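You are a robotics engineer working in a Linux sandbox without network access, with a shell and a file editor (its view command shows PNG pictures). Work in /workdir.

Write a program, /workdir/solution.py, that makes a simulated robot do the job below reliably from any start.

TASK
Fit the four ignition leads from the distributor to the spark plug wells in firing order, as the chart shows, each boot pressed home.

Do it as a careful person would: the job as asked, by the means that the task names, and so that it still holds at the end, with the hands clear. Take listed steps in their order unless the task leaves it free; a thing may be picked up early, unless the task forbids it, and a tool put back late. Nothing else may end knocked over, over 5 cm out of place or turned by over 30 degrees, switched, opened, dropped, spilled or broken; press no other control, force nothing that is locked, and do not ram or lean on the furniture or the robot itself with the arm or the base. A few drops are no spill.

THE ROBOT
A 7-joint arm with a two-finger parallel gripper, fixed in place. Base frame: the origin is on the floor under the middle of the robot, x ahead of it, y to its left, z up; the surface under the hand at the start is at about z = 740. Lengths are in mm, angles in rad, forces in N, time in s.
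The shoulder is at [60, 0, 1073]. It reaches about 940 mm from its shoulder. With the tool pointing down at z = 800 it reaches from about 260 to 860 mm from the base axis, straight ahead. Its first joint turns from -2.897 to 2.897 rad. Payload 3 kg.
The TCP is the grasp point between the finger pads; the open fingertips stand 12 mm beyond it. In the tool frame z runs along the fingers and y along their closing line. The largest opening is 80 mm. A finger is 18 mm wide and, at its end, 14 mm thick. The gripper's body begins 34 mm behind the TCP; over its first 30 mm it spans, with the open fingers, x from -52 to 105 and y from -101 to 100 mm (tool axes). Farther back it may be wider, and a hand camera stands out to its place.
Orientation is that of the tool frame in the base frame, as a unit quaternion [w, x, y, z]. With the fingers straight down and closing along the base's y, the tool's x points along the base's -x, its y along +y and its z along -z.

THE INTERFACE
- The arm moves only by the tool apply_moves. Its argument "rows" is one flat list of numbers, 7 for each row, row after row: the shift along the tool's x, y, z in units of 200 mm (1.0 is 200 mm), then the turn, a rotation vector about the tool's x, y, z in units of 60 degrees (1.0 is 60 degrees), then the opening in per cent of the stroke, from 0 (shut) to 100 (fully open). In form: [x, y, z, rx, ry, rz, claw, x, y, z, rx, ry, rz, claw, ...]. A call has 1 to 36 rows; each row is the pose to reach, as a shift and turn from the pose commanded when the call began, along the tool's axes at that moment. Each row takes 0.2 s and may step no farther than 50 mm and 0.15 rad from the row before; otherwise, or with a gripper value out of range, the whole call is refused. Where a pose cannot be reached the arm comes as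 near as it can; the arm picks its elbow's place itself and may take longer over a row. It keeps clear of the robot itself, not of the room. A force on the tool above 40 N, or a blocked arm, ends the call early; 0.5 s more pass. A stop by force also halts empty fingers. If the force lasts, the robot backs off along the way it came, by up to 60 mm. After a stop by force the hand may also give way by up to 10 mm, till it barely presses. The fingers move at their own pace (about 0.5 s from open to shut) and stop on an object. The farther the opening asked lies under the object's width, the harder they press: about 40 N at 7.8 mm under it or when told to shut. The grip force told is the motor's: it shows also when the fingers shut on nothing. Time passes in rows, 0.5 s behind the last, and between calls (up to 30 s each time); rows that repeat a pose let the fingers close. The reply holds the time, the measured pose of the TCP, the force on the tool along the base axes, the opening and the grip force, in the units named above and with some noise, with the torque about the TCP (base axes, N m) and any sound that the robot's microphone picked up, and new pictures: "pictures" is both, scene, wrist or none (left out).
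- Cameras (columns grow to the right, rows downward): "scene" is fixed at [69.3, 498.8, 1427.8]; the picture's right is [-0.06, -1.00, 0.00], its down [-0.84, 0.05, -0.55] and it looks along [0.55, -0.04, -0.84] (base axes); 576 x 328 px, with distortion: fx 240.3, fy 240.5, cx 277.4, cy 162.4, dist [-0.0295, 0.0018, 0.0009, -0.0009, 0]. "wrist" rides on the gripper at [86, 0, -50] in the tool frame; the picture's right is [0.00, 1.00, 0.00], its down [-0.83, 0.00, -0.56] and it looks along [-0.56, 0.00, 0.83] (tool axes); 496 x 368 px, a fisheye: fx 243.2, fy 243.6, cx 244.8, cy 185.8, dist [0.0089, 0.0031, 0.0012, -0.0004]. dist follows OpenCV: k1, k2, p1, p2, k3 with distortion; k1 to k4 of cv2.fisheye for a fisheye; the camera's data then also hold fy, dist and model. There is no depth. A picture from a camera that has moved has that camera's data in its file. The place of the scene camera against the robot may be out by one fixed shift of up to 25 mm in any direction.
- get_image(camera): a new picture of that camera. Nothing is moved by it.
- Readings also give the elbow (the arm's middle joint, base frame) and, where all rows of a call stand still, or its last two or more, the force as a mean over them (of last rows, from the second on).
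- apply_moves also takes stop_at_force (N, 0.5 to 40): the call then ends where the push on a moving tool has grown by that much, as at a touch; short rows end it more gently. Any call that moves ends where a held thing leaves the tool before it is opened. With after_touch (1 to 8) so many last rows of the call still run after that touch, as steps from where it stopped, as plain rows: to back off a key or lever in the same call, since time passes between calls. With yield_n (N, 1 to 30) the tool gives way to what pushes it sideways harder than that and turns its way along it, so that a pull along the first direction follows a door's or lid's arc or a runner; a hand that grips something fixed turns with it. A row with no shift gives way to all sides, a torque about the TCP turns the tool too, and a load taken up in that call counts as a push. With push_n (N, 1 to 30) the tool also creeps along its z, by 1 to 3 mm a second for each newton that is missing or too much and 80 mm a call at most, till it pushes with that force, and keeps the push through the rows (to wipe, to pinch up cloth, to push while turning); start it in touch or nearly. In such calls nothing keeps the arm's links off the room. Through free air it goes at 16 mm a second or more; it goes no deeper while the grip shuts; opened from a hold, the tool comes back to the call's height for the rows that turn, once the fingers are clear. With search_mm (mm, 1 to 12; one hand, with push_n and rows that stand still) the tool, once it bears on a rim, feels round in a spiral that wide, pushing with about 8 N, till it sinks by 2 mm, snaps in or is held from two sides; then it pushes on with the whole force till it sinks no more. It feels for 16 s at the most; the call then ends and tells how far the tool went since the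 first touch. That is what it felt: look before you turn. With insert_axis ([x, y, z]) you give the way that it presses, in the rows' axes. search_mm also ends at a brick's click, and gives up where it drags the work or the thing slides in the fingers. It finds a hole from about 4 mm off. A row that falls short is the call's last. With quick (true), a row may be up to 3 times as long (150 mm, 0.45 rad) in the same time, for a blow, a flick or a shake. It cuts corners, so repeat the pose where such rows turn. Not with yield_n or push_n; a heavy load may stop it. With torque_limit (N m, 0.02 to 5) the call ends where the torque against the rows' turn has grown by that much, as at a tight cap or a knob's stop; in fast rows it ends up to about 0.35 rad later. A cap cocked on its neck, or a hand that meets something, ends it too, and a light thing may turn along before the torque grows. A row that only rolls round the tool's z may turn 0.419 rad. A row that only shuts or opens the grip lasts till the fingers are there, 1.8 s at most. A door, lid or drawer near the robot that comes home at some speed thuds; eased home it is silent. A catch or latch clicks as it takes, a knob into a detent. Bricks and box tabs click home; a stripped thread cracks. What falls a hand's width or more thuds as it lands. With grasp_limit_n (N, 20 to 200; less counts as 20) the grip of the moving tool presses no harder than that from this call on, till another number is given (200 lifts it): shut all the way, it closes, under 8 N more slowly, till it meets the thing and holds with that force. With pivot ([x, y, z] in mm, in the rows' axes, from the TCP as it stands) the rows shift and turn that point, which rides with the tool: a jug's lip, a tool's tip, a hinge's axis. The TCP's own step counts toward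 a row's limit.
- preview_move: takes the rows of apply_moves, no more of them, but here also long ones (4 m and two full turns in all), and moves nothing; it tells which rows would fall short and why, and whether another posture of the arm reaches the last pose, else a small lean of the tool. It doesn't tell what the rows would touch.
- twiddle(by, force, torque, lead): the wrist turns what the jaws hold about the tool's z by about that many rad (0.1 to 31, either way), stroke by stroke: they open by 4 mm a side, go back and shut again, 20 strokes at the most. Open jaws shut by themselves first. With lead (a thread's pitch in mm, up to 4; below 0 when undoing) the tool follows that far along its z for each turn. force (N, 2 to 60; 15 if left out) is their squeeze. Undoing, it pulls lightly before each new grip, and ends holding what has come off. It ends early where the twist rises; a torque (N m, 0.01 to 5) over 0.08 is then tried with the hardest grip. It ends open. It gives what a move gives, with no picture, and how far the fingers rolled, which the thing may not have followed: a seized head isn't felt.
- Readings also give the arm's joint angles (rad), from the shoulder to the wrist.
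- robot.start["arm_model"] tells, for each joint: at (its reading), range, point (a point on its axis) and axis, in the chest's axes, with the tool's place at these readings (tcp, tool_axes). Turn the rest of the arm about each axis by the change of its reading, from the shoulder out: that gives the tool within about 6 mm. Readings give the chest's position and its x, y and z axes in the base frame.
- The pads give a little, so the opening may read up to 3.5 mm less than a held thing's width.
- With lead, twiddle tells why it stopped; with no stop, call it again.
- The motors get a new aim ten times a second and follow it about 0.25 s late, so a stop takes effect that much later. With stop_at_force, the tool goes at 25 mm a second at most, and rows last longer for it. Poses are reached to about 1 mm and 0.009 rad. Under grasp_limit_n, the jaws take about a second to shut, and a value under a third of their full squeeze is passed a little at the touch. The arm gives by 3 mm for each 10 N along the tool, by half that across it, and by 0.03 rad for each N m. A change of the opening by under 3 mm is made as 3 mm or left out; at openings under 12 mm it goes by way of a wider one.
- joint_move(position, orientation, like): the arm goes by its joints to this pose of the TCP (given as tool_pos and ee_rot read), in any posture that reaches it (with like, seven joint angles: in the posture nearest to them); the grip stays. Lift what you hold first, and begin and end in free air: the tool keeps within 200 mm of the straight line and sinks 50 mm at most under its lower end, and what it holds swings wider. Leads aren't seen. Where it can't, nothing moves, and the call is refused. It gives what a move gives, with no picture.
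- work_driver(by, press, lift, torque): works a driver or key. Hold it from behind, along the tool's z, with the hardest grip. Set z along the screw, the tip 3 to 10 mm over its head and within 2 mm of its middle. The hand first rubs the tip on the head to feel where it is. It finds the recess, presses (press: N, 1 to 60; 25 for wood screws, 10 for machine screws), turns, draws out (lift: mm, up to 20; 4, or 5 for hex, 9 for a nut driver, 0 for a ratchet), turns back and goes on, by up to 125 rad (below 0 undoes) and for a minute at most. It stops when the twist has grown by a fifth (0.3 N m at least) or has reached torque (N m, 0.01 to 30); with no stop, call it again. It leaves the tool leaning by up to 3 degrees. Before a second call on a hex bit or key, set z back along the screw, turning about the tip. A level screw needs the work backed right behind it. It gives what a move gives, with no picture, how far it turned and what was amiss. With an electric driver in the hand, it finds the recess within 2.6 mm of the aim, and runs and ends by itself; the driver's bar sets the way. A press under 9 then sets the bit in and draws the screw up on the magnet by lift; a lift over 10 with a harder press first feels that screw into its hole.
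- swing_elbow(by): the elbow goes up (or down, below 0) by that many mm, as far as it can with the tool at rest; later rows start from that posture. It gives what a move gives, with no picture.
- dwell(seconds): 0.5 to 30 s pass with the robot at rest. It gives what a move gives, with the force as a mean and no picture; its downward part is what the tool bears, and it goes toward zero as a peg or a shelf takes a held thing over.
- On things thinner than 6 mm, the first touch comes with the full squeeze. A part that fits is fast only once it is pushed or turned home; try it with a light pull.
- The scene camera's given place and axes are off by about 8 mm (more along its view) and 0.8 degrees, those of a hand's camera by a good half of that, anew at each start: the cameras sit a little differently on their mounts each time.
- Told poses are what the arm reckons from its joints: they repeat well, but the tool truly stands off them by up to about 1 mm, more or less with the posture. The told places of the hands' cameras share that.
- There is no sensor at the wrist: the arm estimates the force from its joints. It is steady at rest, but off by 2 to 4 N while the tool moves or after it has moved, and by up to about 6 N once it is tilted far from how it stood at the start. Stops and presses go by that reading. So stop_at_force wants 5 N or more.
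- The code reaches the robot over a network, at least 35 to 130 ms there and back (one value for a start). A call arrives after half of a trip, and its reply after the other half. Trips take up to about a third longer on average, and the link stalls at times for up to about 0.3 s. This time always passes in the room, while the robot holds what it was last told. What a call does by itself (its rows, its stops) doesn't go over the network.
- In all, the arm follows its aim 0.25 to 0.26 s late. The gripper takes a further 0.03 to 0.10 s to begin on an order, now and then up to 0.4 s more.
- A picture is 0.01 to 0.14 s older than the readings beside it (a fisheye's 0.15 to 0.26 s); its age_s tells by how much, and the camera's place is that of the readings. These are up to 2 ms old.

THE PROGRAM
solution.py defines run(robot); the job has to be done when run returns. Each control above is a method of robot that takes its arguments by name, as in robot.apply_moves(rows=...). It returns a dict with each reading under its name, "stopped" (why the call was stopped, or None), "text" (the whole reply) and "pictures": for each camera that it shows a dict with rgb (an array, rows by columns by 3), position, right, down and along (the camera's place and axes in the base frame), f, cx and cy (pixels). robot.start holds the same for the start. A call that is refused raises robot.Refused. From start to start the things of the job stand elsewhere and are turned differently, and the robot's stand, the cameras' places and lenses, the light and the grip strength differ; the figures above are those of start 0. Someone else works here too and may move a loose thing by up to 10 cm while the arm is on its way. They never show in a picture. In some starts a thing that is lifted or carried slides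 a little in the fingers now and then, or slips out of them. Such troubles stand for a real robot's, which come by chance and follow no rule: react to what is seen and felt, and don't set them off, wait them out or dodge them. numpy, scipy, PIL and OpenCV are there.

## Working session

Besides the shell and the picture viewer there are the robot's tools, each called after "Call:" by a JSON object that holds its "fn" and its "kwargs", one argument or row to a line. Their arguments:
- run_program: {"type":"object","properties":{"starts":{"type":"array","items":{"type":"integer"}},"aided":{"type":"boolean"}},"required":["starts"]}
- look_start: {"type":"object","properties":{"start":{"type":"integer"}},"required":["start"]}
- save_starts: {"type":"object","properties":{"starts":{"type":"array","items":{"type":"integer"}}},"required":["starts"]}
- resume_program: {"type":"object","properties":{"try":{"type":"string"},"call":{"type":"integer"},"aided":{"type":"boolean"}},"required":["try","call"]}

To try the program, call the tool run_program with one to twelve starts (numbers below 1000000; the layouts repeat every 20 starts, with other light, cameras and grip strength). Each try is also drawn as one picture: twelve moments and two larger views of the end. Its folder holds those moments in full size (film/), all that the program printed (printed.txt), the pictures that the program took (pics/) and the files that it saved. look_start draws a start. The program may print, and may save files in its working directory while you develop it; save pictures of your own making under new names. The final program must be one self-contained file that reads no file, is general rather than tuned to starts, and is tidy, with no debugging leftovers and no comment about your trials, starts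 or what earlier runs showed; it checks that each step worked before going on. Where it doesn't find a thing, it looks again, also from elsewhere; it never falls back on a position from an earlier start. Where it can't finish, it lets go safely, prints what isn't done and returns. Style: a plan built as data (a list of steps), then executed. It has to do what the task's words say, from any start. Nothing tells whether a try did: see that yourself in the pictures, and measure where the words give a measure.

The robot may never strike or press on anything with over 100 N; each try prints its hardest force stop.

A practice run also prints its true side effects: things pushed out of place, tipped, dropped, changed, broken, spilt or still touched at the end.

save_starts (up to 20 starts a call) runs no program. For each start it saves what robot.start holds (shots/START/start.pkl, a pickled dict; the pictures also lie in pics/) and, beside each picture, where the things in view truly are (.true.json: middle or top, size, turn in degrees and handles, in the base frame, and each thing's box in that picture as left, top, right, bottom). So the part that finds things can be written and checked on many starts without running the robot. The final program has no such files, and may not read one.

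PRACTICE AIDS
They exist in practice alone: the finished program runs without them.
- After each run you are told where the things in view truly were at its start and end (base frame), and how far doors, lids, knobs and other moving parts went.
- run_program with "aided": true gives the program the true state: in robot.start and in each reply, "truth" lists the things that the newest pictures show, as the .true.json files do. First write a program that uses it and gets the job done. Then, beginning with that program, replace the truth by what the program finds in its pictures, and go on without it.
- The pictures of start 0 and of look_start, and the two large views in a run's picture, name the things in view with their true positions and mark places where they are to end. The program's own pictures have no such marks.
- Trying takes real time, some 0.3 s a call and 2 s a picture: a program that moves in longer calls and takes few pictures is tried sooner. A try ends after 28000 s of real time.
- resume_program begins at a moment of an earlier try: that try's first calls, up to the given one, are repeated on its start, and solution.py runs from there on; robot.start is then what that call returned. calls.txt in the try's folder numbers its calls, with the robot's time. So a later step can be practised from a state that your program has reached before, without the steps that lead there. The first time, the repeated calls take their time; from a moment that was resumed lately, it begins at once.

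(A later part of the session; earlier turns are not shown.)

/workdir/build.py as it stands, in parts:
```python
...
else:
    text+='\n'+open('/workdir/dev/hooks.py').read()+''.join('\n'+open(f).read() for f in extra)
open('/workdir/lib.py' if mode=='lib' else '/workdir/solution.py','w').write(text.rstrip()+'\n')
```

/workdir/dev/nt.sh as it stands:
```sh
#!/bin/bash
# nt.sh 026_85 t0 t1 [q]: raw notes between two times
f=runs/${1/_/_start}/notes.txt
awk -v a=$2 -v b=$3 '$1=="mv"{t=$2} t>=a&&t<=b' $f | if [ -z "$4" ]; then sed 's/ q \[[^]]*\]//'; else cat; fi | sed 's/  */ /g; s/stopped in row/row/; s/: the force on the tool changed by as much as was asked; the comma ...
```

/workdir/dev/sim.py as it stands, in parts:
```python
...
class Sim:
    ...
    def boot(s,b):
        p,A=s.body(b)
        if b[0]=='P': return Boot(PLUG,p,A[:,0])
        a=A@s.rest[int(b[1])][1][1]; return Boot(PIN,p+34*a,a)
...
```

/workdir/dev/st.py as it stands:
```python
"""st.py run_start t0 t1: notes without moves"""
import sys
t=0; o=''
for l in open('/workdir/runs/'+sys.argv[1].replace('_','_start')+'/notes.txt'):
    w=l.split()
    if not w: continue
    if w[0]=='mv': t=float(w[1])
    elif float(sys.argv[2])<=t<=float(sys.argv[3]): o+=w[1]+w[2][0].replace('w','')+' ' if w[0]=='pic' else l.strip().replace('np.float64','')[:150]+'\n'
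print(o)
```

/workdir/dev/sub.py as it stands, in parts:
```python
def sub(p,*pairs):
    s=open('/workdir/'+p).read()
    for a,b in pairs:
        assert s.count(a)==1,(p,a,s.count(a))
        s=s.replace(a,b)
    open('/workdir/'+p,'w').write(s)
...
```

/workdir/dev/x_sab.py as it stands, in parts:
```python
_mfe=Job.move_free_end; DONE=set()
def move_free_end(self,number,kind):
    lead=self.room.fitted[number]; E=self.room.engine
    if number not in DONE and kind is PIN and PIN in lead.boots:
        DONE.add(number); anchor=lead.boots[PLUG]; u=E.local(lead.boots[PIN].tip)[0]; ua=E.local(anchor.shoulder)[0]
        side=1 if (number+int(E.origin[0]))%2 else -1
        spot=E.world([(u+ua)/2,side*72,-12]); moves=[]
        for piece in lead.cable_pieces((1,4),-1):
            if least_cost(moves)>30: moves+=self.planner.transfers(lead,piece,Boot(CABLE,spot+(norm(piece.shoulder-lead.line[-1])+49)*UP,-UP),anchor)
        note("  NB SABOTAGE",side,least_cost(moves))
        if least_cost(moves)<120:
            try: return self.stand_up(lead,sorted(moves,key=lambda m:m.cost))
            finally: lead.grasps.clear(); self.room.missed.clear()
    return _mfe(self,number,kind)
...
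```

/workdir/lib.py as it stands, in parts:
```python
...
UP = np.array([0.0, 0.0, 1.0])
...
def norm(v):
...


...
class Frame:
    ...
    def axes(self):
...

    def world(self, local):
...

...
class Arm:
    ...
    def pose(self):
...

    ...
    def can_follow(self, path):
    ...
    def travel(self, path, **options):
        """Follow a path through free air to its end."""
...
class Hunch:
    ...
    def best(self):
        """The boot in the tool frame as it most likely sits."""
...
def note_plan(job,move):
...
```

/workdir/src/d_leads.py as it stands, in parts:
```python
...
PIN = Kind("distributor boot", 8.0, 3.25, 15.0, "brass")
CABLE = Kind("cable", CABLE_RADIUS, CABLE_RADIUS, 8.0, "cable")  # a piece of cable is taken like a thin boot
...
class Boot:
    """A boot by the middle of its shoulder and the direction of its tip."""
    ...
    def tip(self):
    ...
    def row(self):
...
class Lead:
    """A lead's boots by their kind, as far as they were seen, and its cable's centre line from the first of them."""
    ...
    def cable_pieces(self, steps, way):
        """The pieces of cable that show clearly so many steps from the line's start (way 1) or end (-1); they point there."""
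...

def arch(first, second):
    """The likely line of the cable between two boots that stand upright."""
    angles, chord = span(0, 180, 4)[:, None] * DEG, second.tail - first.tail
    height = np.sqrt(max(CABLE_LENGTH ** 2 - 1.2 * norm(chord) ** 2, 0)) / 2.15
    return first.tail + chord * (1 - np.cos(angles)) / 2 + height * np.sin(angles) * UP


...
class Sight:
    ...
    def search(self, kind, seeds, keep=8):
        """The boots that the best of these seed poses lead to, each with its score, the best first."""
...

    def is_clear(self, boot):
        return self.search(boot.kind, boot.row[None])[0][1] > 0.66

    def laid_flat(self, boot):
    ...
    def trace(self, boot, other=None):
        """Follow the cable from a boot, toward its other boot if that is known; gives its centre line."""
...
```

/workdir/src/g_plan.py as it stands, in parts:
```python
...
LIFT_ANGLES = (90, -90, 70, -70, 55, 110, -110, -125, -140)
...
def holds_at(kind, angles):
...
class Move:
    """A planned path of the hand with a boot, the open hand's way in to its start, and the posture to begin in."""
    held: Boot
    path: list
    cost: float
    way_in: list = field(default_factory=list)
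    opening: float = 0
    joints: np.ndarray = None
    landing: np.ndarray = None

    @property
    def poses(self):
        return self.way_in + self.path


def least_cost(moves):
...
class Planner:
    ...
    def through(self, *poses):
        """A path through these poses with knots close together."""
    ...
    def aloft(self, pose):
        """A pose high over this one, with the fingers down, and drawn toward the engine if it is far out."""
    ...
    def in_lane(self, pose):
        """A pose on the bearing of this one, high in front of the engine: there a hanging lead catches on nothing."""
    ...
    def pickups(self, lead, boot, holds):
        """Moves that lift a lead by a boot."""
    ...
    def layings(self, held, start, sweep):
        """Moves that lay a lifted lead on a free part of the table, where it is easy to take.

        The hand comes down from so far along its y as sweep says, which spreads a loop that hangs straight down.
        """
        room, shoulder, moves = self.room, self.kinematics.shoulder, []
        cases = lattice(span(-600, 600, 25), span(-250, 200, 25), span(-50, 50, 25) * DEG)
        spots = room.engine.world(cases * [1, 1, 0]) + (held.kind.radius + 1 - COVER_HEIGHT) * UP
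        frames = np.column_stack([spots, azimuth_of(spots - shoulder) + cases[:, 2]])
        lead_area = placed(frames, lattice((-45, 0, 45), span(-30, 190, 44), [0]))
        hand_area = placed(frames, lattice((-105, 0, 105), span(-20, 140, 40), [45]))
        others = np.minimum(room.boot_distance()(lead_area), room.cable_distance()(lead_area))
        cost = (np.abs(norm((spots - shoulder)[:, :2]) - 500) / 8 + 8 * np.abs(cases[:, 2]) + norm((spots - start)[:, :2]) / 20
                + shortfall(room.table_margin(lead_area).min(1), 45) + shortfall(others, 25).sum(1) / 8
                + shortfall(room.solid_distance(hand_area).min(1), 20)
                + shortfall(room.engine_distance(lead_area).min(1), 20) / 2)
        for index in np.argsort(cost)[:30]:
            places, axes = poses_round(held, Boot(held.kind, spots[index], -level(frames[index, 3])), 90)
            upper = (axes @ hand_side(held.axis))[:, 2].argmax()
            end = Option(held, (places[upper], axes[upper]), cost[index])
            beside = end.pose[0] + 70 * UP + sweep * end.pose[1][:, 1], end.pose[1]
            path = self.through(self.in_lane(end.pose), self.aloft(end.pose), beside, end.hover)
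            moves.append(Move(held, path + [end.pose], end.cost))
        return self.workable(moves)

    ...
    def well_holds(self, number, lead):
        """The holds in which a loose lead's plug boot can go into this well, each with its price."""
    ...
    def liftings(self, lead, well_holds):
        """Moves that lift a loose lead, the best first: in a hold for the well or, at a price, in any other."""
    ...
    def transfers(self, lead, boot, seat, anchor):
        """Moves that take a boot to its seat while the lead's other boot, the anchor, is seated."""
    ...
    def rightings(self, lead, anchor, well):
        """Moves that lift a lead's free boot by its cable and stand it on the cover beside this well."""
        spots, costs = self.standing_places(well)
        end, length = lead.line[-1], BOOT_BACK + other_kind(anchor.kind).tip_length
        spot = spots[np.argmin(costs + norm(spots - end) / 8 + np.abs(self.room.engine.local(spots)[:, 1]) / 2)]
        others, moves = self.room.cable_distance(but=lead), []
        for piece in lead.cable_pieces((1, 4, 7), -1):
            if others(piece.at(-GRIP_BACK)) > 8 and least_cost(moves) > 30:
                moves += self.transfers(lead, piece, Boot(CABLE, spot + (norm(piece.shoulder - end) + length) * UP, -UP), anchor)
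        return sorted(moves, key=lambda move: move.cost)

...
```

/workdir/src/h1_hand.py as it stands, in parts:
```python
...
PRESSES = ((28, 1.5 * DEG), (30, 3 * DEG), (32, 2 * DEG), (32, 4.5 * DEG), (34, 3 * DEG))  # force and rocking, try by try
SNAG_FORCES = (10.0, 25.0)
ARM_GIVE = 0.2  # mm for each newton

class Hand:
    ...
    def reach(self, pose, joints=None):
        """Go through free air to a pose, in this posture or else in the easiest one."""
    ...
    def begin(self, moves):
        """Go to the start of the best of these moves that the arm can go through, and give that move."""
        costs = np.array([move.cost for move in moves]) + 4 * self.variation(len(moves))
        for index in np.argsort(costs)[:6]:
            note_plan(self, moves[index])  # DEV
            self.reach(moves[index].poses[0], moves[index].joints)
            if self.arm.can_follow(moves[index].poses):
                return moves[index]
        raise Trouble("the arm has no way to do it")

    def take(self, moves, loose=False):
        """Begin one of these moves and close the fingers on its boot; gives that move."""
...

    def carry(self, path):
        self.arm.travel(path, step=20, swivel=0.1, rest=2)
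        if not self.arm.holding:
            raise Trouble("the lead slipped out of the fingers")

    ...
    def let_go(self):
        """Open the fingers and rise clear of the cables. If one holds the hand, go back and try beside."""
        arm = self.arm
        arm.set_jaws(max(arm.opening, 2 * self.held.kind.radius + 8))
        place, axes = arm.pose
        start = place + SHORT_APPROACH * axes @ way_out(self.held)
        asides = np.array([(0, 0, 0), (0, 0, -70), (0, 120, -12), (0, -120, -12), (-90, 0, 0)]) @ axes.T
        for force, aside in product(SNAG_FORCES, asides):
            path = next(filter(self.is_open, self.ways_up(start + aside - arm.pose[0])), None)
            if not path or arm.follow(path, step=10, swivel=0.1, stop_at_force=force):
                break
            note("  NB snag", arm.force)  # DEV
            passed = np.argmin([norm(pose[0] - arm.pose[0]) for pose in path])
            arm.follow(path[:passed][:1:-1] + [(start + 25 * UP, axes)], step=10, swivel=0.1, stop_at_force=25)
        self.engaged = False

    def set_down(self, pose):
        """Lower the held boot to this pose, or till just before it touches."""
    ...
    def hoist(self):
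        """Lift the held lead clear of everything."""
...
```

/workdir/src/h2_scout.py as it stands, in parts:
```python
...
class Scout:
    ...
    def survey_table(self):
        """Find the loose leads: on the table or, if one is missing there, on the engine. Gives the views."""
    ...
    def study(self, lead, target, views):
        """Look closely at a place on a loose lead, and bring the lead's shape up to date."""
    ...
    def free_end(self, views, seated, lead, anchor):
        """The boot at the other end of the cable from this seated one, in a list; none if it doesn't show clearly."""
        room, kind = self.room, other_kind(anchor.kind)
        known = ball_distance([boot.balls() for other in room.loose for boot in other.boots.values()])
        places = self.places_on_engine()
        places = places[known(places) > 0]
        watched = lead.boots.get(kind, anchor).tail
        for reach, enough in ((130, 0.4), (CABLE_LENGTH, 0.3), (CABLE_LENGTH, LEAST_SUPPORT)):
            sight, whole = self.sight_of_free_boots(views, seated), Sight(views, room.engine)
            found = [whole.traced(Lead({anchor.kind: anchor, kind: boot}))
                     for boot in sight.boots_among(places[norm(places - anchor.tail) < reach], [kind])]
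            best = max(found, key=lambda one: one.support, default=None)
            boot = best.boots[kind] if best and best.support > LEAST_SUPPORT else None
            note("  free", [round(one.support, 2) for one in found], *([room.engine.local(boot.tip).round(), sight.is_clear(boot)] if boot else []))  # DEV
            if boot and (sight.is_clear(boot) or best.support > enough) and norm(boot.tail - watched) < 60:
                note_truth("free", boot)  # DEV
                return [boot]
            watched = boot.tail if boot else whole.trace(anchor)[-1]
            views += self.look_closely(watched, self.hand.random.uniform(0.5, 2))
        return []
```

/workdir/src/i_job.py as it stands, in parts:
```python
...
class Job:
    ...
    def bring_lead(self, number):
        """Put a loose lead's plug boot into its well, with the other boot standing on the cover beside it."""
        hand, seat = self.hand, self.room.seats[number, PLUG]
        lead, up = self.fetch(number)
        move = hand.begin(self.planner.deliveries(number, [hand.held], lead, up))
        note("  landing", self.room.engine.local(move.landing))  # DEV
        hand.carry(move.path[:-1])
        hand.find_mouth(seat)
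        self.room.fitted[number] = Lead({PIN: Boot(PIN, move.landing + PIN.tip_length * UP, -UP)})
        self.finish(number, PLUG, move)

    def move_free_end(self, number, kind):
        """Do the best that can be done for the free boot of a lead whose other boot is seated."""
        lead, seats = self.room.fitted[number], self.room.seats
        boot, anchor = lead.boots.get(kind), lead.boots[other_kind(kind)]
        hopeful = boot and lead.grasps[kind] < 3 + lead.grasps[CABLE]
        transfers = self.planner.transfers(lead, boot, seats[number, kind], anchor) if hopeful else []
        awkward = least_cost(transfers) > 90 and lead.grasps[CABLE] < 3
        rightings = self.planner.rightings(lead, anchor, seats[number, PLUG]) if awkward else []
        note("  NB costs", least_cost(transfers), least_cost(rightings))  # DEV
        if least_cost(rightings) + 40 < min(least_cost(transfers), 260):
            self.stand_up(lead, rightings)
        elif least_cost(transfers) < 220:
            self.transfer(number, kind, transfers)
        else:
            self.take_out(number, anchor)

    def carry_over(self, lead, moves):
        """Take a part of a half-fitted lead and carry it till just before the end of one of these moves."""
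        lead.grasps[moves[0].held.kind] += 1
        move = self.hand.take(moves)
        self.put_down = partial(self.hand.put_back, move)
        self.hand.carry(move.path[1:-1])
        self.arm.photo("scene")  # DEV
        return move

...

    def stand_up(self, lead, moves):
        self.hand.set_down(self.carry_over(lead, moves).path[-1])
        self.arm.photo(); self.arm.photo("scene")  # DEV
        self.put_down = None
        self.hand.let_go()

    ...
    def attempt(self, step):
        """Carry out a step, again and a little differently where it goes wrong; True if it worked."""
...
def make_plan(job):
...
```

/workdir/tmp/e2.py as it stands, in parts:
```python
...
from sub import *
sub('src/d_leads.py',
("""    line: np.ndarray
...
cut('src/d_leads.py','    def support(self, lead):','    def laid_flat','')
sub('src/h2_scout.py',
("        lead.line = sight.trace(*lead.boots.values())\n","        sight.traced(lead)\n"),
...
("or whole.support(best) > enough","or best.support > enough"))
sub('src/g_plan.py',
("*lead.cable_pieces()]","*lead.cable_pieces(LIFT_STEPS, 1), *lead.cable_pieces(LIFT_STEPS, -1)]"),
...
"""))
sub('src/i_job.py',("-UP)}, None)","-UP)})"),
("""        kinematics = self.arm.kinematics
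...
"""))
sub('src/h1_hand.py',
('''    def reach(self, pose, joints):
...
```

View /workdir/tmp/v.png

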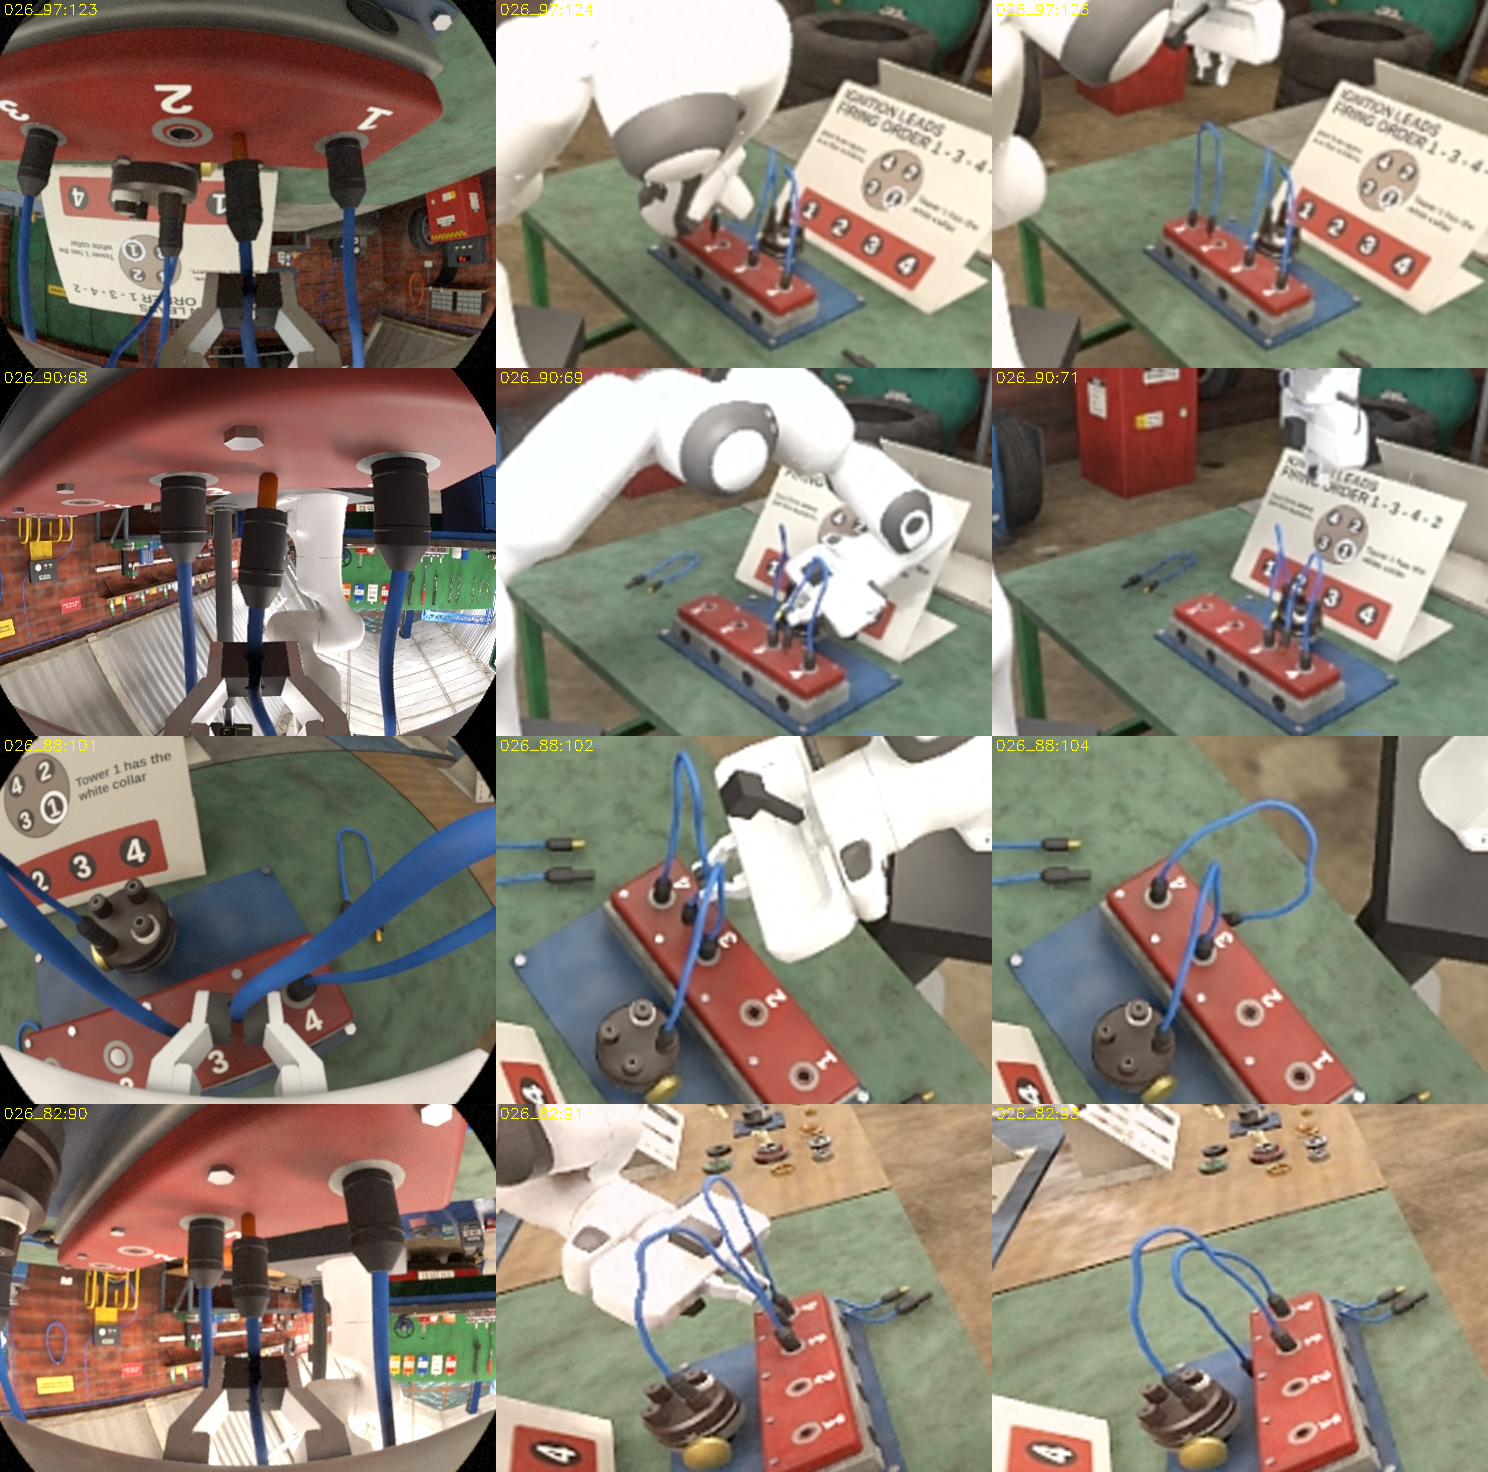

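```bash
cd /workdir && for a in "026_97 1137 1320" "026_90 601 660" "026_90 1144 1260" "026_93 1139 1200" "026_85 667 730"; do set -- $a; echo "== $a"; python dev/st.py $1 $2 $3 | sed 's/  */ /g; s/found distributor boot/F/' | cut -c1-170 | head -24; done
```

```text
== 026_97 1137 1320
TROUBLE the boot is not home yet
125 126s STEP seat the third lead's distributor boot 2 1137.40
127 128 129 130 131 132 F [-66.8 -4.1 14.9] [-0.01 -0.06 -1. ] 0.91
free [(0.74)] [-67. -3. -0.] True
133 134 F [-68. -6.6 15.3] [-0.04 -0.19 -0.98] 0.65
free [(0.46)] [-66. -3. 0.] False
truth free est-true [-16.4 18.1 -0.6] tilt 1.80 15 yaw -42.00
options 466 1.00 491 1.88
NB costs 22.54 inf
move cost 25.41 alpha 40 [ 6.6 0. 19.2] [-67, -10, 35] h0 t[1, -38] -> [24, 104, 45] h142 t[0, -40] q [-0.79 0.77 1.99 2.17 -0.7 1.4 0.69]
135 TROUBLE something is in the fingers' way
136 137s STEP seat the third lead's distributor boot 3 1238.60
138 139 140 141 142 143 F [-30. -6.5 12.5] [ 0.4 -0.21 -0.89] 0.61
free [(0.73)] [-24. -8. -1.] False
truth free est-true [ 3.94 -9.79 9.09] tilt 27.31 4 yaw -44.00
options 273 3.00 491 2.23
NB costs 24.58 inf
move cost 25.97 alpha 50 [ 9.9 0. 17.8] [-38, -9, 31] h18 t[25, -33] -> [24, 104, 45] h142 t[0, -50] q [ 0.87 -0.24 -0. 2.22 0. 1.16 -0.23]
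144 TROUBLE the arm was stopped: stopped in row 3: the held thing left the tool; the commanded pose is now the measured one
145 146s STEP seat the third lead's distributor boot 4 1313.80
147 
== 026_90 601 660
TROUBLE the boot is not home yet
70 71s STEP seat the second lead's distributor boot 2 601.10
72 73 74 75 76 77 F [75.9 -1.6 15.1] [ 0.15 -0.34 -0.93] 0.93
F [161.5 12.9 -34. ] [-0.29 -0.53 0.8 ] 0.57
free [(0.68), (0.09)] [77. -5. 1.] True
78 79 F [ 246.7 -165.1 -61.5] [-0.23 -0.97 0.05] 0.82
F [76.5 -1. 15.5] [ 0.18 -0.32 -0.93] 0.67
free [(0.03), (0.56)] [77. -5. 1.] False
truth free est-true [-10.5 34.2 5.6] tilt 20.81 48 yaw 111.00
options 368 32.23 445 0.00
NB costs 66.47 inf

== 026_90 1144 1260
TROUBLE the boot is not home yet
128 129s STEP seat the third lead's distributor boot 2 1144.20
130 131 132 133 134 135 F [-64.9 2.1 14.7] [-0. -0.02 -1. ] 0.73
free [(0.6)] [-66. 3. -0.] True
136 137 free []
138 139 free []
140 141 NB costs inf inf
move cost 1.00 alpha 50 [13.3 0. 13.7] [-125, 0, 19] h-98 t[0, -50] -> [-125, 0, 305] h-98 t[0, 0] q [ 2.55 0.81 -1.75 1.9 0.8 1.47 1.53]
refused [ 2.55 0.81 -1.75 1.9 0.8 1.47 1.53]
refused [ 2.55 0.81 -1.75 1.9 0.8 1.47 1.53]
refused [ 2.55 0.81 -1.75 1.9 0.8 1.47 1.53]

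== 026_93 1139 1200
STEP seat the third lead's distributor boot 1 1139.50
105 106 107 108 109 110 F [-79.5 6.9 13.7] [ 0.36 -0.4 -0.84] 0.98
F [-78.7 -4. 30.1] [ 0.45 -0.73 -0.51] 0.66
free [(0.72), (0.74)] [-71. -17. 25.] True
truth free est-true [-8.7 -0.6 12.3] tilt 66.03 34 yaw -38.00
options 184 33.03 490 8.54
NB costs 73.55 inf
move cost 73.55 alpha 60 [12.8 0. 15.8] [-86, 6, 45] h29 t[7, 6] -> [25, 103, 45] h135 t[0, -60] q [ 0.51 -0.15 0. 2.12 0. 1.16 0.01]
111 TROUBLE the fingers did not close on the distributor boot alone
112 113s 
== 026_85 667 730
TROUBLE the boot is not home yet
78 79s STEP seat the second lead's distributor boot 2 667.30
80 81 82 83 84 85 F [68.1 -2.7 15. ] [ 0.01 -0.17 -0.99] 0.80
free [(0.59)] [66. -5. 1.] True
86 87 F [69.1 -2. 16. ] [ 0.04 -0.17 -0.98] 0.71
F [283.2 -82.7 -58.2] [ 0.44 -0.88 0.16] 0.70
free [(0.52), (0.26)] [66. -5. 1.] True
truth free est-true [-2.53 -4.95 3.81] tilt 11.17 43 yaw 92.00
options 432 36.73 440 0.00
NB costs 48.72 inf
move cost 55.94 alpha 40 [ 6.6 0. 19.2] [72, 8, 33] h140 t[-6, -50] -> [-14, 142, 45] h128 t[0, -40] q [ 0.9 -0.03 -0. 1.99 0. 1.18 -2.33]
```

```bash
cd /workdir && dev/nt.sh 026_88 1225 1285 q | grep -v "found\|pic" | head -32; echo; dev/nt.sh 026_93 1480 1560 q | grep -v "found\|pic" | awk '/^preview/{n++; if(n>4) next} 1' | head -50
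```

```text
 mv 1238.20 [312.4 242.6 957.4] err [ 0.4 -0.3 0.3] F [ 1.8 1.2 -0.6] w 36.20 q [ 0.75 -0.43 0.02 2.84 0.01 0.73 -0.55] 
 move cost 35.09 alpha 50 [13.3 0. 13.7] [39, -82, -41] h71 t[27, -26] -> [-22, 138, 45] h-97 t[0, -50] q [-1.24 1.19 1.03 2.8 -2.43 0.46 -0.1 ]
 mv 1239.90 [ 348.9 276.7 1114.3] err [-0.57 -0.48 0.23] F [ 0.9 0.5 -1.5] w 36.20 q [ 0.74 -0.49 0.02 2.45 0.01 1.18 -0.55] 
 mv 1242.30 [ 457.9 381. 1301.3] err [-0.16 -0.58 -0.65] F [ 0.6 -1.2 -0.3] w 36.20 q [ 0.72 0.02 0.04 1.45 0. 1.67 -0.54] 
 mv 1244.70 [ 465.2 370.1 1306.2] err [ 0.01 0.06 -0.34] F [ 0.7 1.1 -1.6] w 36.20 q [ 0.7 0.01 0.04 1.45 0.01 1.67 -0.93] 
 mv 1248.40 [ 468.3 360.1 1316.5] err [-0.36 0.1 -0.17] F [ 1.7 1. -0.8] w 36.20 q [-1.18 0.03 1.92 1.45 -0.01 1.67 -1.29] 
 mv 1250.30 [ 505.8 246.7 1164.6] err [-0.32 -0.38 0.04] F [ 0.9 0.1 -0.6] w 36.20 q [-1.39 0.61 2.08 2.12 -0.47 1.2 -1. ] 
 mv 1252.20 [ 357.8 267. 1114.3] err [-0.62 -0.43 -0.27] F [-0.2 1. -1.3] w 36.20 q [-1.59 1.16 2.21 2.79 -0.89 0.72 -0.74] 
 mv 1255.10 [317.3 230.7 804.9] err [-0.29 -0.29 -0.36] F [-0.3 0.4 -0.2] w 36.20 q [-1.24 1.19 1.03 2.8 -2.44 0.46 -0.1 ] 
preview would fall short: row 9, 10, 11, 12, 13, 14, 15, 16, 17, 18, 19, 20, 21, 22, 23, 24, 25, 26, 27, 28, 29, 30, 31, 32, 33, 34, 35, 36 (row 9: joint 5, 6 at its end (1 is at the shoulder); short 
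 move cost 35.30 alpha 50 [ 9.9 0. 17.8] [43, -85, -39] h71 t[27, -26] -> [-27, 138, 45] h-90 t[0, -50] q [-1.34 0.96 2.34 2.5 -0.63 1.45 -0.67]
 mv 1257.40 [468.1 215. 931.3] err [ 0.01 -0.58 -0.3 ] F [ 0. -0.4 -0.3] w 36.20 q [-1.26 0.99 1.64 2.6 -1.51 0.9 -0.41] 
 mv 1259.50 [ 348.9 276.7 1114.3] err [-0.46 0.21 -0.37] F [ 0.7 -0.2 -0.1] w 36.20 q [-1.23 0.87 2.24 2.4 -0.66 1.42 -0.68] 
 mv 1260.50 [ 319. 248.1 1114.3] err [-0.31 -0.59 -0.47] F [1.8 0.7 0.4] w 36.20 q [-1.32 0.99 2.33 2.5 -0.66 1.47 -0.65] 
preview would fall short: row 7, 8, 9, 10, 11, 12 (row 7: the arm would meet the robot's body; short by 44.0 mm and 0.087 rad; another posture of the arm reaches the last pose)
 move cost 47.49 alpha 40 [ 6.6 0. 19.2] [43, -86, -39] h62 t[30, -20] -> [-27, 138, 45] h-90 t[0, -40] q [-1.34 0.97 2.35 2.51 -0.63 1.45 -0.51]
 mv 1261.60 [ 313.5 248.5 1114.3] err [-0.57 -0.22 -0.27] F [0.4 0.6 0. ] w 36.20 q [-1.32 0.99 2.34 2.51 -0.65 1.47 -0.49] 
preview would fall short: row 16, 17, 18, 19, 20, 21, 22, 23, 24, 25, 26, 27, 28, 29, 30, 31, 32, 33, 34, 35, 36 (row 16: joint 5, 6 at its end (1 is at the shoulder); short by 47.0 mm and 0.122 rad; 
 move cost 43.02 alpha 60 [12.8 0. 15.8] [44, -84, -38] h80 t[25, -33] -> [-27, 138, 45] h-90 t[0, -60] q [-1.34 0.95 2.33 2.49 -0.64 1.45 -0.83]
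 mv 1262.90 [ 324.7 248.5 1114.3] err [-0.36 -0.23 -0.27] F [ 0.7 1.1 -0.4] w 36.20 q [-1.31 0.98 2.32 2.49 -0.66 1.47 -0.81] 
 mv 1267.80 [324.7 248.5 809.9] err [ -0.1 0.1 100.4] F [ 1.7 -0.4 -1.5] w 36.20 q [-1.48 0.58 1.76 2.99 -0.69 0.13 -1.21] row 19: the arm was blocked (arm near the robot's body); the commanded pose i
 TROUBLE the arm was stopped: row 19: the arm was blocked (arm near the robot's body); the commanded pose is now the measured one
 mv 1269.10 [324.6 248.6 910.3] err [0.1 0.1 0. ] F [ 1.8 -0.1 -1.9] w 36.20 q [-1.48 0.58 1.76 2.99 -0.69 0.13 -1.21] 
 mv 1278.30 [ 328.7 227.4 1114.3] err [ 0.18 0.56 -0.27] F [-0.7 0.4 -2.3] w 36.20 q [-1.67 0.82 2.51 2.54 -0.46 1.34 -1.04] 
STEP seat the second lead's distributor boot 5 1278.30
 mv 1279.80 [ 365.1 258.7 1114.3] err [-0.18 -0.1 -0.57] F [-1.6 -1.2 -1. ] w 36.20 q [-1.52 0.7 2.38 2.42 -0.48 1.3 -1.04] 
 mv 1282.10 [ 476.2 348.5 1320. ] err [ 0. -0.05 -0.37] F [-0.2 1.3 -2.9] w 36.20 q [-1.53 0.03 2.24 1.45 -0.01 1.67 -1.46] 
 mv 1284.70 [ 488.7 341.3 1308.2] err [-0.23 0.23 -0.11] F [-0.6 1.1 -1.3] w 36.20 q [-0.41 0.02 1.08 1.45 0. 1.67 -1.16] 

 mv 1480.30 [ 596.8 124.3 1301.2] err [-0.13 -0.25 -0.35] F [-0.2 -1.6 -0.2] w 36.00 q [ 0.2 0.02 0.03 1.45 0. 1.67 -0.87] 
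 mv 1482.80 [ 582.7 168.3 1305.5] err [ 0.37 -0.29 0.06] F [ 0.5 -2.6 0.7] w 36.00 q [ 1.15 0.02 -0.85 1.45 0. 1.67 -0.18] 
 mv 1485.10 [ 563.9 207.1 1315.5] err [ 0.39 -0.08 0.15] F [ 0.8 -2.1 -0.4] w 36.00 q [ 2.15 0.03 -1.78 1.45 0.01 1.67 0.52] 
 mv 1487.30 [ 463. 161.7 1114.4] err [0.2 0.34 0.23] F [ 0.4 -0.6 0.7] w 36.00 q [ 2.24 0.85 -2.13 2.3 0.7 1.42 -0.06] 
 mv 1488.10 [ 463. 161.7 1114.4] err [0.2 0.04 0.03] F [ 0.4 -0.7 1.1] w 36.00 q [ 2.24 0.85 -2.13 2.3 0.7 1.43 -0.06] 
preview would fall short: row 19 (row 19: the arm would meet the robot's body; short by 15.0 mm and 0.122 rad; another posture of the arm reaches the last pose)
 move cost 9.45 alpha 50 [ 8.1 0. 19.9] [0, -17, 78] h-8 t[-3, -33] -> [-25, -81, 64] h-22 t[0, -50] q [ 2.26 0.83 -2.14 2.3 0.68 1.41 -0.05]
 mv 1489.20 [ 463. 161.7 1114.4] err [0.2 0.04 0.03] F [ 0.4 -0.7 1.1] w 36.00 q [ 2.24 0.85 -2.13 2.3 0.7 1.43 -0.06] 
preview would fall short: row 18 (row 18: the arm would meet the robot's body; short by 14.0 mm and 0.087 rad; another posture of the arm reaches the last pose)
 move cost 9.98 alpha 50 [ 8.1 0. 19.9] [0, -17, 78] h-8 t[-3, -33] -> [-25, -81, 64] h-22 t[0, -50] q [ 2.26 0.83 -2.14 2.3 0.68 1.41 -0.05]
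 mv 1490.20 [ 463. 161.7 1114.4] err [0.2 0.04 0.03] F [ 0.4 -0.7 1.1] w 36.00 q [ 2.24 0.85 -2.13 2.3 0.7 1.43 -0.06] 
 mv 1494.60 [463. 161.7 926. ] err [ 0.4 -0.96 -0.14] F [0. 0.8 3. ] w 36.00 q [ 2.28 0.89 -1.5 2.71 1.69 0.39 -0.49] 
 mv 1496.20 [463. 161.7 906. ] err [-0.5 0.64 0.46] F [ 0.3 -0.2 3.6] w 36.00 q [ 2.23 0.9 -1.43 2.69 1.79 0.39 -0.56] 
 mv 1497.70 [462.5 162.3 906.5] err [0. 0. 0.] F [ 0.2 -0.2 3.6] w 20.10 q [ 2.23 0.9 -1.43 2.69 1.78 0.39 -0.56] 
 mv 1500.10 [488.6 159.4 886.9] err [-0.16 -0.43 -0.11] F [-0.6 0.6 3. ] w 20.10 q [ 2.08 0.95 -1.34 2.61 1.88 0.42 -0.64] 
 mv 1501.70 [488.4 159. 886.8] err [0. 0. 0.1] F [-0.6 0.6 3.1] w 5.00 q [ 2.08 0.95 -1.34 2.61 1.88 0.42 -0.64] 
 mv 1507.90 [424. 184.5 889.4] err [ 0.7 -0.1 63. ] F [ 0.4 -0.6 1.9] w 5.00 q [ 2.48 0.91 -1.77 2.73 1. 0.72 0.28] 
 TROUBLE the arm fell short
 mv 1509.00 [488.6 159.4 906.9] err [-63.8 25. 48.6] F [ 0.1 -1. 0.7] w 5.00 q [ 2.49 0.91 -1.78 2.72 0.99 0.73 0.28] 
 mv 1509.80 [488.6 159.4 906.9] err [-63.9 24.9 51.5] F [-0.3 0.1 -0.5] w 5.00 q [ 2.49 0.92 -1.79 2.72 0.99 0.74 0.28] 
 mv 1510.70 [488.6 159.4 906.9] err [-63.6 24.7 52.4] F [-0.1 0.8 -0.7] w 5.00 q [ 2.49 0.92 -1.79 2.72 0.99 0.74 0.28] 
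 mv 1511.90 [425. 184.1 959.3] err [0. 0. 0.] F [-0.1 0.7 -0.4] w 14.90 q [ 2.49 0.92 -1.79 2.72 0.99 0.74 0.28] 
preview would fall short: row 1, 2, 3, 4, 5, 6, 7 (row 1: the arm would meet the robot's body; short by 32.0 mm and 0.0 rad; another posture of the arm reaches the last pose)
preview would fall short: row 1, 2, 3, 4, 5, 6, 7 (row 1: the arm would meet the robot's body; short by 32.0 mm and 0.0 rad; another posture of the arm reaches the last pose)
STEP seat the fourth lead's distributor boot 1 1511.90
 refused [ 2.58 1.04 -2.2 2.54 0.67 1.12 0.34]
 mv 1515.20 [ 479.7 211.7 1154.4] err [ -54.8 -27.5 -194.1] F [ 0.2 0.3 -0.4] w 14.90 q [ 2.5 0.92 -1.8 2.72 0.98 0.75 0.28] 
 refused [ 2.57 1.04 -2.2 2.54 0.67 1.12 0.34]
 mv 1517.40 [ 479.6 211.8 1154.4] err [ -54.7 -27.6 -194.1] F [ 0.1 0.3 -0.4] w 14.90 q [ 2.49 0.92 -1.8 2.72 0.98 0.75 0.28] 
 refused [ 2.57 1.04 -2.2 2.54 0.67 1.12 0.34]
 mv 1519.70 [ 479.6 211.8 1154.4] err [ -54.7 -27.6 -194.1] F [ 0.1 0.3 -0.3] w 14.90 q [ 2.49 0.92 -1.8 2.72 0.98 0.75 0.28] 
 refused [ 2.58 1.04 -2.2 2.54 0.67 1.12 0.34]
 mv 1521.90 [ 479.6 211.8 1154.4] err [ -54.7 -27.6 -194.1] F [ 0.1 0.3 -0.3] w 14.90 q [ 2.49 0.92 -1.8 2.72 0.98 0.75 0.28] 
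 mv 1526.20 [ 448. 38.3 1034.3] err [ 0.22 -0.28 -0.47] F [ 0.5 -0.1 1.6] w 14.90 q [ 2.38 0.68 -2.37 2.65 0.72 1.04 -1.41] 
 mv 1527.90 [ 448.2 38. 1033.8] err [-0.5 0.8 0.2] F [0.4 0.1 1.6] w 79.90 q [ 2.38 0.68 -2.37 2.65 0.72 1.04 -1.41] 
 mv 1529.60 [ 458.2 39.4 1114.4] err [-0.06 0.02 0.43] F [ 0.4 -0.4 -0.4] w 79.90 q [ 2.31 0.76 -2.42 2.48 0.67 1.28 -1.38] 
 mv 1532.10 [ 600.1 57.1 1319.3] err [-0.1 -0.45 0.14] F [-0.8 -1.2 1.5] w 79.90 q [ 2.22 0.03 -2.13 1.45 0.01 1.67 -0.84] 
 mv 1534.70 [ 588.8 145. 1307.5] err [ 0.29 -0.35 0.34] F [ 1.8 -3. 0.5] w 79.90 q [ 1.41 0.02 -1.16 1.45 0. 1.67 -0.28] 
 mv 1537.30 [ 562.9 225.2 1301.2] err [ 0.34 -0.09 0.45] F [ 0.6 -2.5 2.3] w 79.90 q [ 0.48 0.02 -0.06 1.45 -0. 1.67 0.29] 
 mv 1539.20 [ 475.3 186.1 1128.2] err [-0.41 0.15 -0.14] F [ 1.3 -1.7 0.6] w 79.90 q [ 0.39 -0.22 0.01 2.13 0.05 1.39 0.26] 
 mv 1540.00 [ 475.3 186.1 1128.2] err [-0.21 0.25 -0.04] F [ 1.4 -1.8 0.5] w 79.90 q [ 0.39 -0.21 0.01 2.13 0.05 1.39 0.26] 
 mv 1543.40 [ 464.1 262.7 1065.8] err [0.52 0.13 0.08] F [ 1.1 -1.4 1.9] w 79.90 q [ 0.56 -0.18 0.07 2.3 -0.19 1.04 1.71] 
 mv 1547.00 [ 614.4 182.2 1107.6] err [ 0.32 -0.22 -0.19] F [ 0.4 -2.6 -1.8] w 79.90 q [ 0.31 0.48 0.01 1.26 -0. 1.92 0. ] 
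 mv 1549.60 [ 524.6 203.8 1138.9] err [-0.14 0.12 0.18] F [ 0.9 -2. -0.2] w 79.90 q [ 0.44 -0.01 0.01 1.87 -0.09 1.52 0.66] 
 mv 1551.50 [ 412.5 198.3 1114.4] err [-0.27 0.42 -0.47] F [ 1.5 -1.9 1.8] w 79.90 q [ 0.53 -0.51 0.04 2.48 -0.16 1.11 1.29] 
 mv 1552.80 [412.5 198.3 980.9] err [ 0.13 -0.08 -0.43] F [ 0.1 -0.3 2.9] w 79.90 q [ 0.56 -0.32 -0.01 2.69 -0.25 0.73 1.4 ] 
 mv 1557.40 [ 509.1 104.6 1114.4] err [ 0.54 -0.11 -0.27] F [-0.7 -2. 0.8] w 79.90 q [ 0.25 -0.29 -0.02 2.27 -0.01 1.16 -0.88] 
 mv 1558.60 [ 509.1 104.6 1015.9] err [ 0.64 -0.21 0.21] F [ 0. -1.5 3.1] w 79.90 q [ 0.25 -0.19 -0.02 2.44 -0.01 0.89 -0.89] 
 free [np.float64(0.72)] [-17. -64. -45.] False
```

```bash
cd /workdir && python dev/st.py 026_90 1555 2060 | sed 's/  */ /g; s/found distributor boot/Fd/; s/found plug boot/Fp/' | cut -c1-170 | head -70
```

```text
STEP seat the fourth lead's plug boot 0 1555.10
170 171 172 173 174 Fp [341.5 -79.6 -64.6] [-0.03 -0.99 -0.13] 0.91
Fd [314.3 -75.3 -61. ] [ 0.17 -0.98 0.08] 0.86
pairs [(35, (0.44))]
loose ['pd1']
choices [(82, 0)]
175 176 truth study est-true [ 0.76 -1.4 -2.25] tilt 90.00 93 yaw 130.00
move cost 82.43 alpha 90 [19. 0. 4.] [349, -4, -55] h-10 t[0, 0] -> [349, -4, 305] h-10 t[0, 0] q [ 0.26 0.52 0. 2.07 0. 0.54 -0.36]
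177 178s hang ahead/left/up [ 11.6 5.1 -215.2] tilt 32
move cost 3.35 alpha 90 [18.7 0. 3.6] [255, -154, 490] h-30 t[0, 0] -> [309, -59, -62] h-30 t[0, 0] q [-0.58 -0.54 0.59 1.9 0.29 1.7 -0.29]
179 180 181 182 183 Fp [ 278.9 -127.5 -64.6] [-0.37 -0.92 -0.13] 0.80
Fd [ 263.3 -119.2 -67.1] [-0.08 -0.99 -0.09] 0.78
pairs [(30, (0.46))]
loose ['pd1']
choices [(82, 0)]
184 185 truth study est-true [ 0.13 -0.85 -0.25] tilt 90.00 90 yaw 111.00
move cost 82.00 alpha 90 [19. 0. 4.] [310, -58, -54] h-27 t[0, 1] -> [310, -58, 305] h-27 t[0, 0] q [ 0.27 0.4 -0. 2.29 -0. 0.48 -0.04]
186 187s hang ahead/left/up [ 32.5 0.7 -222.3] tilt 24
move cost 1.55 alpha 90 [18.6 0. 3.5] [255, -154, 490] h-30 t[0, 0] -> [309, -59, -62] h-30 t[0, 0] q [-0.58 -0.54 0.59 1.9 0.29 1.7 -0.29]
188 189 190 191 192 Fp [ 277.4 -126.4 -64.5] [-0.37 -0.92 -0.12] 0.83
Fd [ 258.1 -118.1 -61.2] [-0.14 -0.99 0.09] 0.81
pairs [(30, (0.56))]
loose ['pd1']
choices [(85, 0)]
193 194 truth study est-true [ 0.31 -1.27 -1.25] tilt 90.00 90 yaw 109.00
move cost 82.00 alpha 90 [19. 0. 4.] [310, -59, -55] h-29 t[0, 0] -> [310, -59, 305] h-29 t[0, 0] q [ 0.27 0.39 0. 2.31 0. 0.45 -0.01]
195 196s hang ahead/left/up [ 11.4 6.2 -216.1] tilt 32
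move cost 1.43 alpha 90 [18.9 0. 4.5] [255, -154, 490] h-30 t[0, 0] -> [309, -59, -61] h-30 t[0, 0] q [-0.58 -0.54 0.59 1.9 0.29 1.7 -0.29]
TROUBLE no lead comes to lie well
197 198s STEP seat the fourth lead's plug boot 1 1807.60
199 200 201 202 203 Fp [ 275.2 -126.1 -66.6] [-0.41 -0.91 -0.09] 0.85
Fd [ 260.1 -116.7 -67.5] [-0.08 -0.99 -0.09] 0.80
pairs [(28, (0.41))]
loose ['pd1']
choices [(85, 0)]
204 205 truth study est-true [ 0.29 -1.21 -0.25] tilt 90.00 90 yaw 110.00
move cost 85.41 alpha -90 [-19. 0. 10.] [311, -55, -49] h150 t[0, -1] -> [311, -55, 305] h150 t[0, 0] q [ 0.27 0.39 0. 2.29 0. 0.48 -3.14]
206 207s hang ahead/left/up [ -6.9 -5.7 -219.6] tilt 32
move cost 1.49 alpha -90 [-19.7 0. 10.5] [255, -154, 490] h150 t[0, 0] -> [310, -58, -55] h150 t[0, 0] q [ 0.27 -0.41 0. 1.91 0. 1.65 -3.1
208 209 210 211 212 Fp [ 293.8 -132.9 -64.8] [-0.19 -0.97 -0.13] 0.80
Fd [ 277.7 -121.5 -66.4] [ 0.06 -0.99 -0.11] 0.73
pairs [(28, (0.37))]
loose ['pd1']
choices [(85, 0)]
213 214 truth study est-true [ 0.79 -0.85 -2.25] tilt 90.00 93 yaw 120.00
move cost 84.63 alpha 90 [19. 0. 4.] [314, -60, -55] h-20 t[0, 1] -> [314, -60, 305] h-20 t[0, 0] q [ 0.26 0.4 -0. 2.29 -0. 0.46 -0.17]
215 216s hang ahead/left/up [ 3.4 -5.8 -211.5] tilt 34
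move cost 5.55 alpha 90 [19.5 0. 3.4] [261, -158, 490] h-31 t[0, 0] -> [335, -33, -62] h-31 t[0, 0] q [ 0.25 -0.41 0. 1.91 0. 1.65 0. ]
217 218 219 220 221 Fp [ 308. -100.8 -47.7] [-0.36 -0.93 0.04] 0.82
pairs []
loose ['p1']
choices [(8, -6)]
222 223 truth study est-true [ 0.9 -0.78 -0.13] tilt 102.47 103 yaw 109.00
move cost 8.39 alpha 45 [ 8.3 0. 18.6] [315, -83, -38] h-24 t[0, 57] -> [315, -83, 305] h-24 t[0, 0] q [ 0.24 -0.1 0. 2.08 0. 1.17 -0.12]
224 ready 0.83
225 move cost 18.63 alpha 45 [ 8.4 0. 18.2] [-30, -108, 490] h7 t[0, 0] -> [-40, -7, 19] h7 t[0, -45] q [-0.91 0.73 2.37 1.88 -0.5 1.8 0.56]
landing [-92. -4. 0.]
226 truth held est-true [ 1.09 1.23 -1.61] tilt 0.18 8 yaw 156.00
try [-0.31 -0.01 -0.41]
try [ 1.59 -0.15 -0.37]
```

```bash
cd /workdir && cat > tmp/e3.py <<'EOF'
import sys; sys.path.insert(0,'/workdir/dev')
from sub import *
sub('src/g_plan.py',
("self.through(self.in_lane(end.pose), self.aloft(end.pose), beside, end.hover)","self.through(self.in_lane(beside), self.aloft(beside), beside, end.hover)"),
("""                moves += self.transfers(lead, piece, Boot(CABLE, spot + (norm(piece.shoulder - end) + length) * UP, -UP), anchor)
""","""                goal = Boot(CABLE, spot + (norm(piece.shoulder - end) + length) * UP, -UP)
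                moves += [replace(move, landing=spot) for move in self.transfers(lead, piece, goal, anchor)]
"""),
("    landing: np.ndarray = None\n","    landing: np.ndarray = None  # where the lead's free boot comes to stand\n"))
sub('src/d_leads.py',
("""    def is_clear(self, boot):
        return self.search(boot.kind, boot.row[None])[0][1] > 0.66
""","""    def clearness(self, boot):
        return self.search(boot.kind, boot.row[None])[0][1]

    def is_clear(self, boot):
        return self.clearness(boot) > 0.66
"""),
("def arch(first, second):",'''def standing_at(kind, spot):
    """A boot that stands upright on its tip."""
    return Boot(kind, spot + kind.tip_length * UP, -UP)


def arch(first, second):'''))
sub('src/h2_scout.py',
("key=lambda one: one.support, default=None)","key=lambda one: one.support + sight.clearness(one.boots[kind]) / 2, default=None)"),
("""            watched = boot.tail if boot else whole.trace(anchor)[-1]
""","""            lead.line = best.line if boot else whole.trace(anchor)
            watched = lead.line[-1]
"""))
sub('src/i_job.py',
("Lead({PIN: Boot(PIN, move.landing + PIN.tip_length * UP, -UP)})","Lead({PIN: standing_at(PIN, move.landing)})"),
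("            self.stand_up(lead, rightings)\n","            self.stand_up(lead, kind, rightings)\n"),
("""    def stand_up(self, lead, moves):
        self.hand.set_down(self.carry_over(lead, moves).path[-1])
""","""    def stand_up(self, lead, kind, moves):
        move = self.carry_over(lead, moves)
        self.hand.set_down(move.path[-1])
        lead.boots[kind] = standing_at(kind, move.landing)
        lead.line = arch(*lead.boots.values())
"""),
("        self.hand.carry(move.path[1:-1])\n","        self.hand.carry(move.path[1:-1], stop_at_force=TUG_FORCE)\n"))
sub('src/h1_hand.py',
("SNAG_FORCES = (10.0, 25.0)\n","TUG_FORCE = 25.0  # the most that the hand pulls on fitted cables\n"),
("product(SNAG_FORCES, asides)","product((10, TUG_FORCE), asides)"),
("swivel=0.1, stop_at_force=25)","swivel=0.1, stop_at_force=TUG_FORCE)"),
("""    def carry(self, path):
        self.arm.travel(path, step=20, swivel=0.1, rest=2)
""","""    def carry(self, path, **options):
        self.arm.travel(path, step=20, swivel=0.1, rest=2, **options)
"""),
("""        for index in np.argsort(costs)[:6]:
            note_plan(self, moves[index])  # DEV
            self.reach(moves[index].poses[0], moves[index].joints)
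            if self.arm.can_follow(moves[index].poses):
                return moves[index]
""","""        for _ in moves[:6]:
            move = moves[costs.argmin()]
            note_plan(self, move)  # DEV
            self.reach(move.poses[0], move.joints)
            if self.arm.can_follow(move.poses):
                return move
            costs += [np.inf if other is move else 10 * (norm(other.joints - move.joints) < 0.6) for other in moves]
"""))
sub('dev/x_sab.py',("sorted(moves,key=lambda m:m.cost))","kind,sorted((replace(m,landing=lead.boots[PIN].tip) for m in moves),key=lambda m:m.cost))"))
EOF
python tmp/e3.py && cat > dev/x_lay.py <<'EOF'
def run(robot):
    job=Job(robot); room,hand,planner,scout=job.room,job.hand,job.planner,job.scout
    for step in make_plan(job)[:3]: job.attempt(step)
    last=room.engine.world([330,0,-60])
    for step,way,sweep in ((3,1,0),(3,1,60),(3,1,0),(3,1,90),(3,-1,60),(9,1,60),(19,1,60),(0,0,0)):
        views=scout.survey_table(); lead=min(room.loose,key=lambda l:norm(l.line-last).min())
        b=list(lead.boots.values()); print('gap tails',round(norm(b[0].tail-b[-1].tail)),'shoulders',round(norm(b[0].shoulder-b[-1].shoulder)),'relaxed',lead.is_relaxed,'top',round(lead.line[:,2].max()-740),'cost',round(least_cost(planner.liftings(lead,planner.well_holds(0,lead)))),'next',step,way,sweep)
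        if not way: break
        piece=lead.cable_pieces([step],way)[0]; scout.study(lead,piece.shoulder,views); piece=lead.cable_pieces([step],way)[0]
        move=hand.take(planner.pickups(lead,piece,{h:5*abs(h.axis[2]) for h in holds_at(CABLE,LIFT_ANGLES)}),loose=True)
        room.loose.remove(lead); hand.carry(move.path[1:]); place,axes=move.path[0]
        hand.hoist()
        move=hand.begin(planner.layings(hand.held,job.arm.pose[0],sweep*np.sign((lead.line.mean(0)-place)@axes[:,1])))
        hand.carry(move.path[:-1]); hand.set_down(move.path[-1]); last=job.arm.pose[0]; room.missed.clear(); hand.let_go()
EOF
python build.py dev dev/x_lay.py && python -c "import solution"
```

```text
(no output)
```

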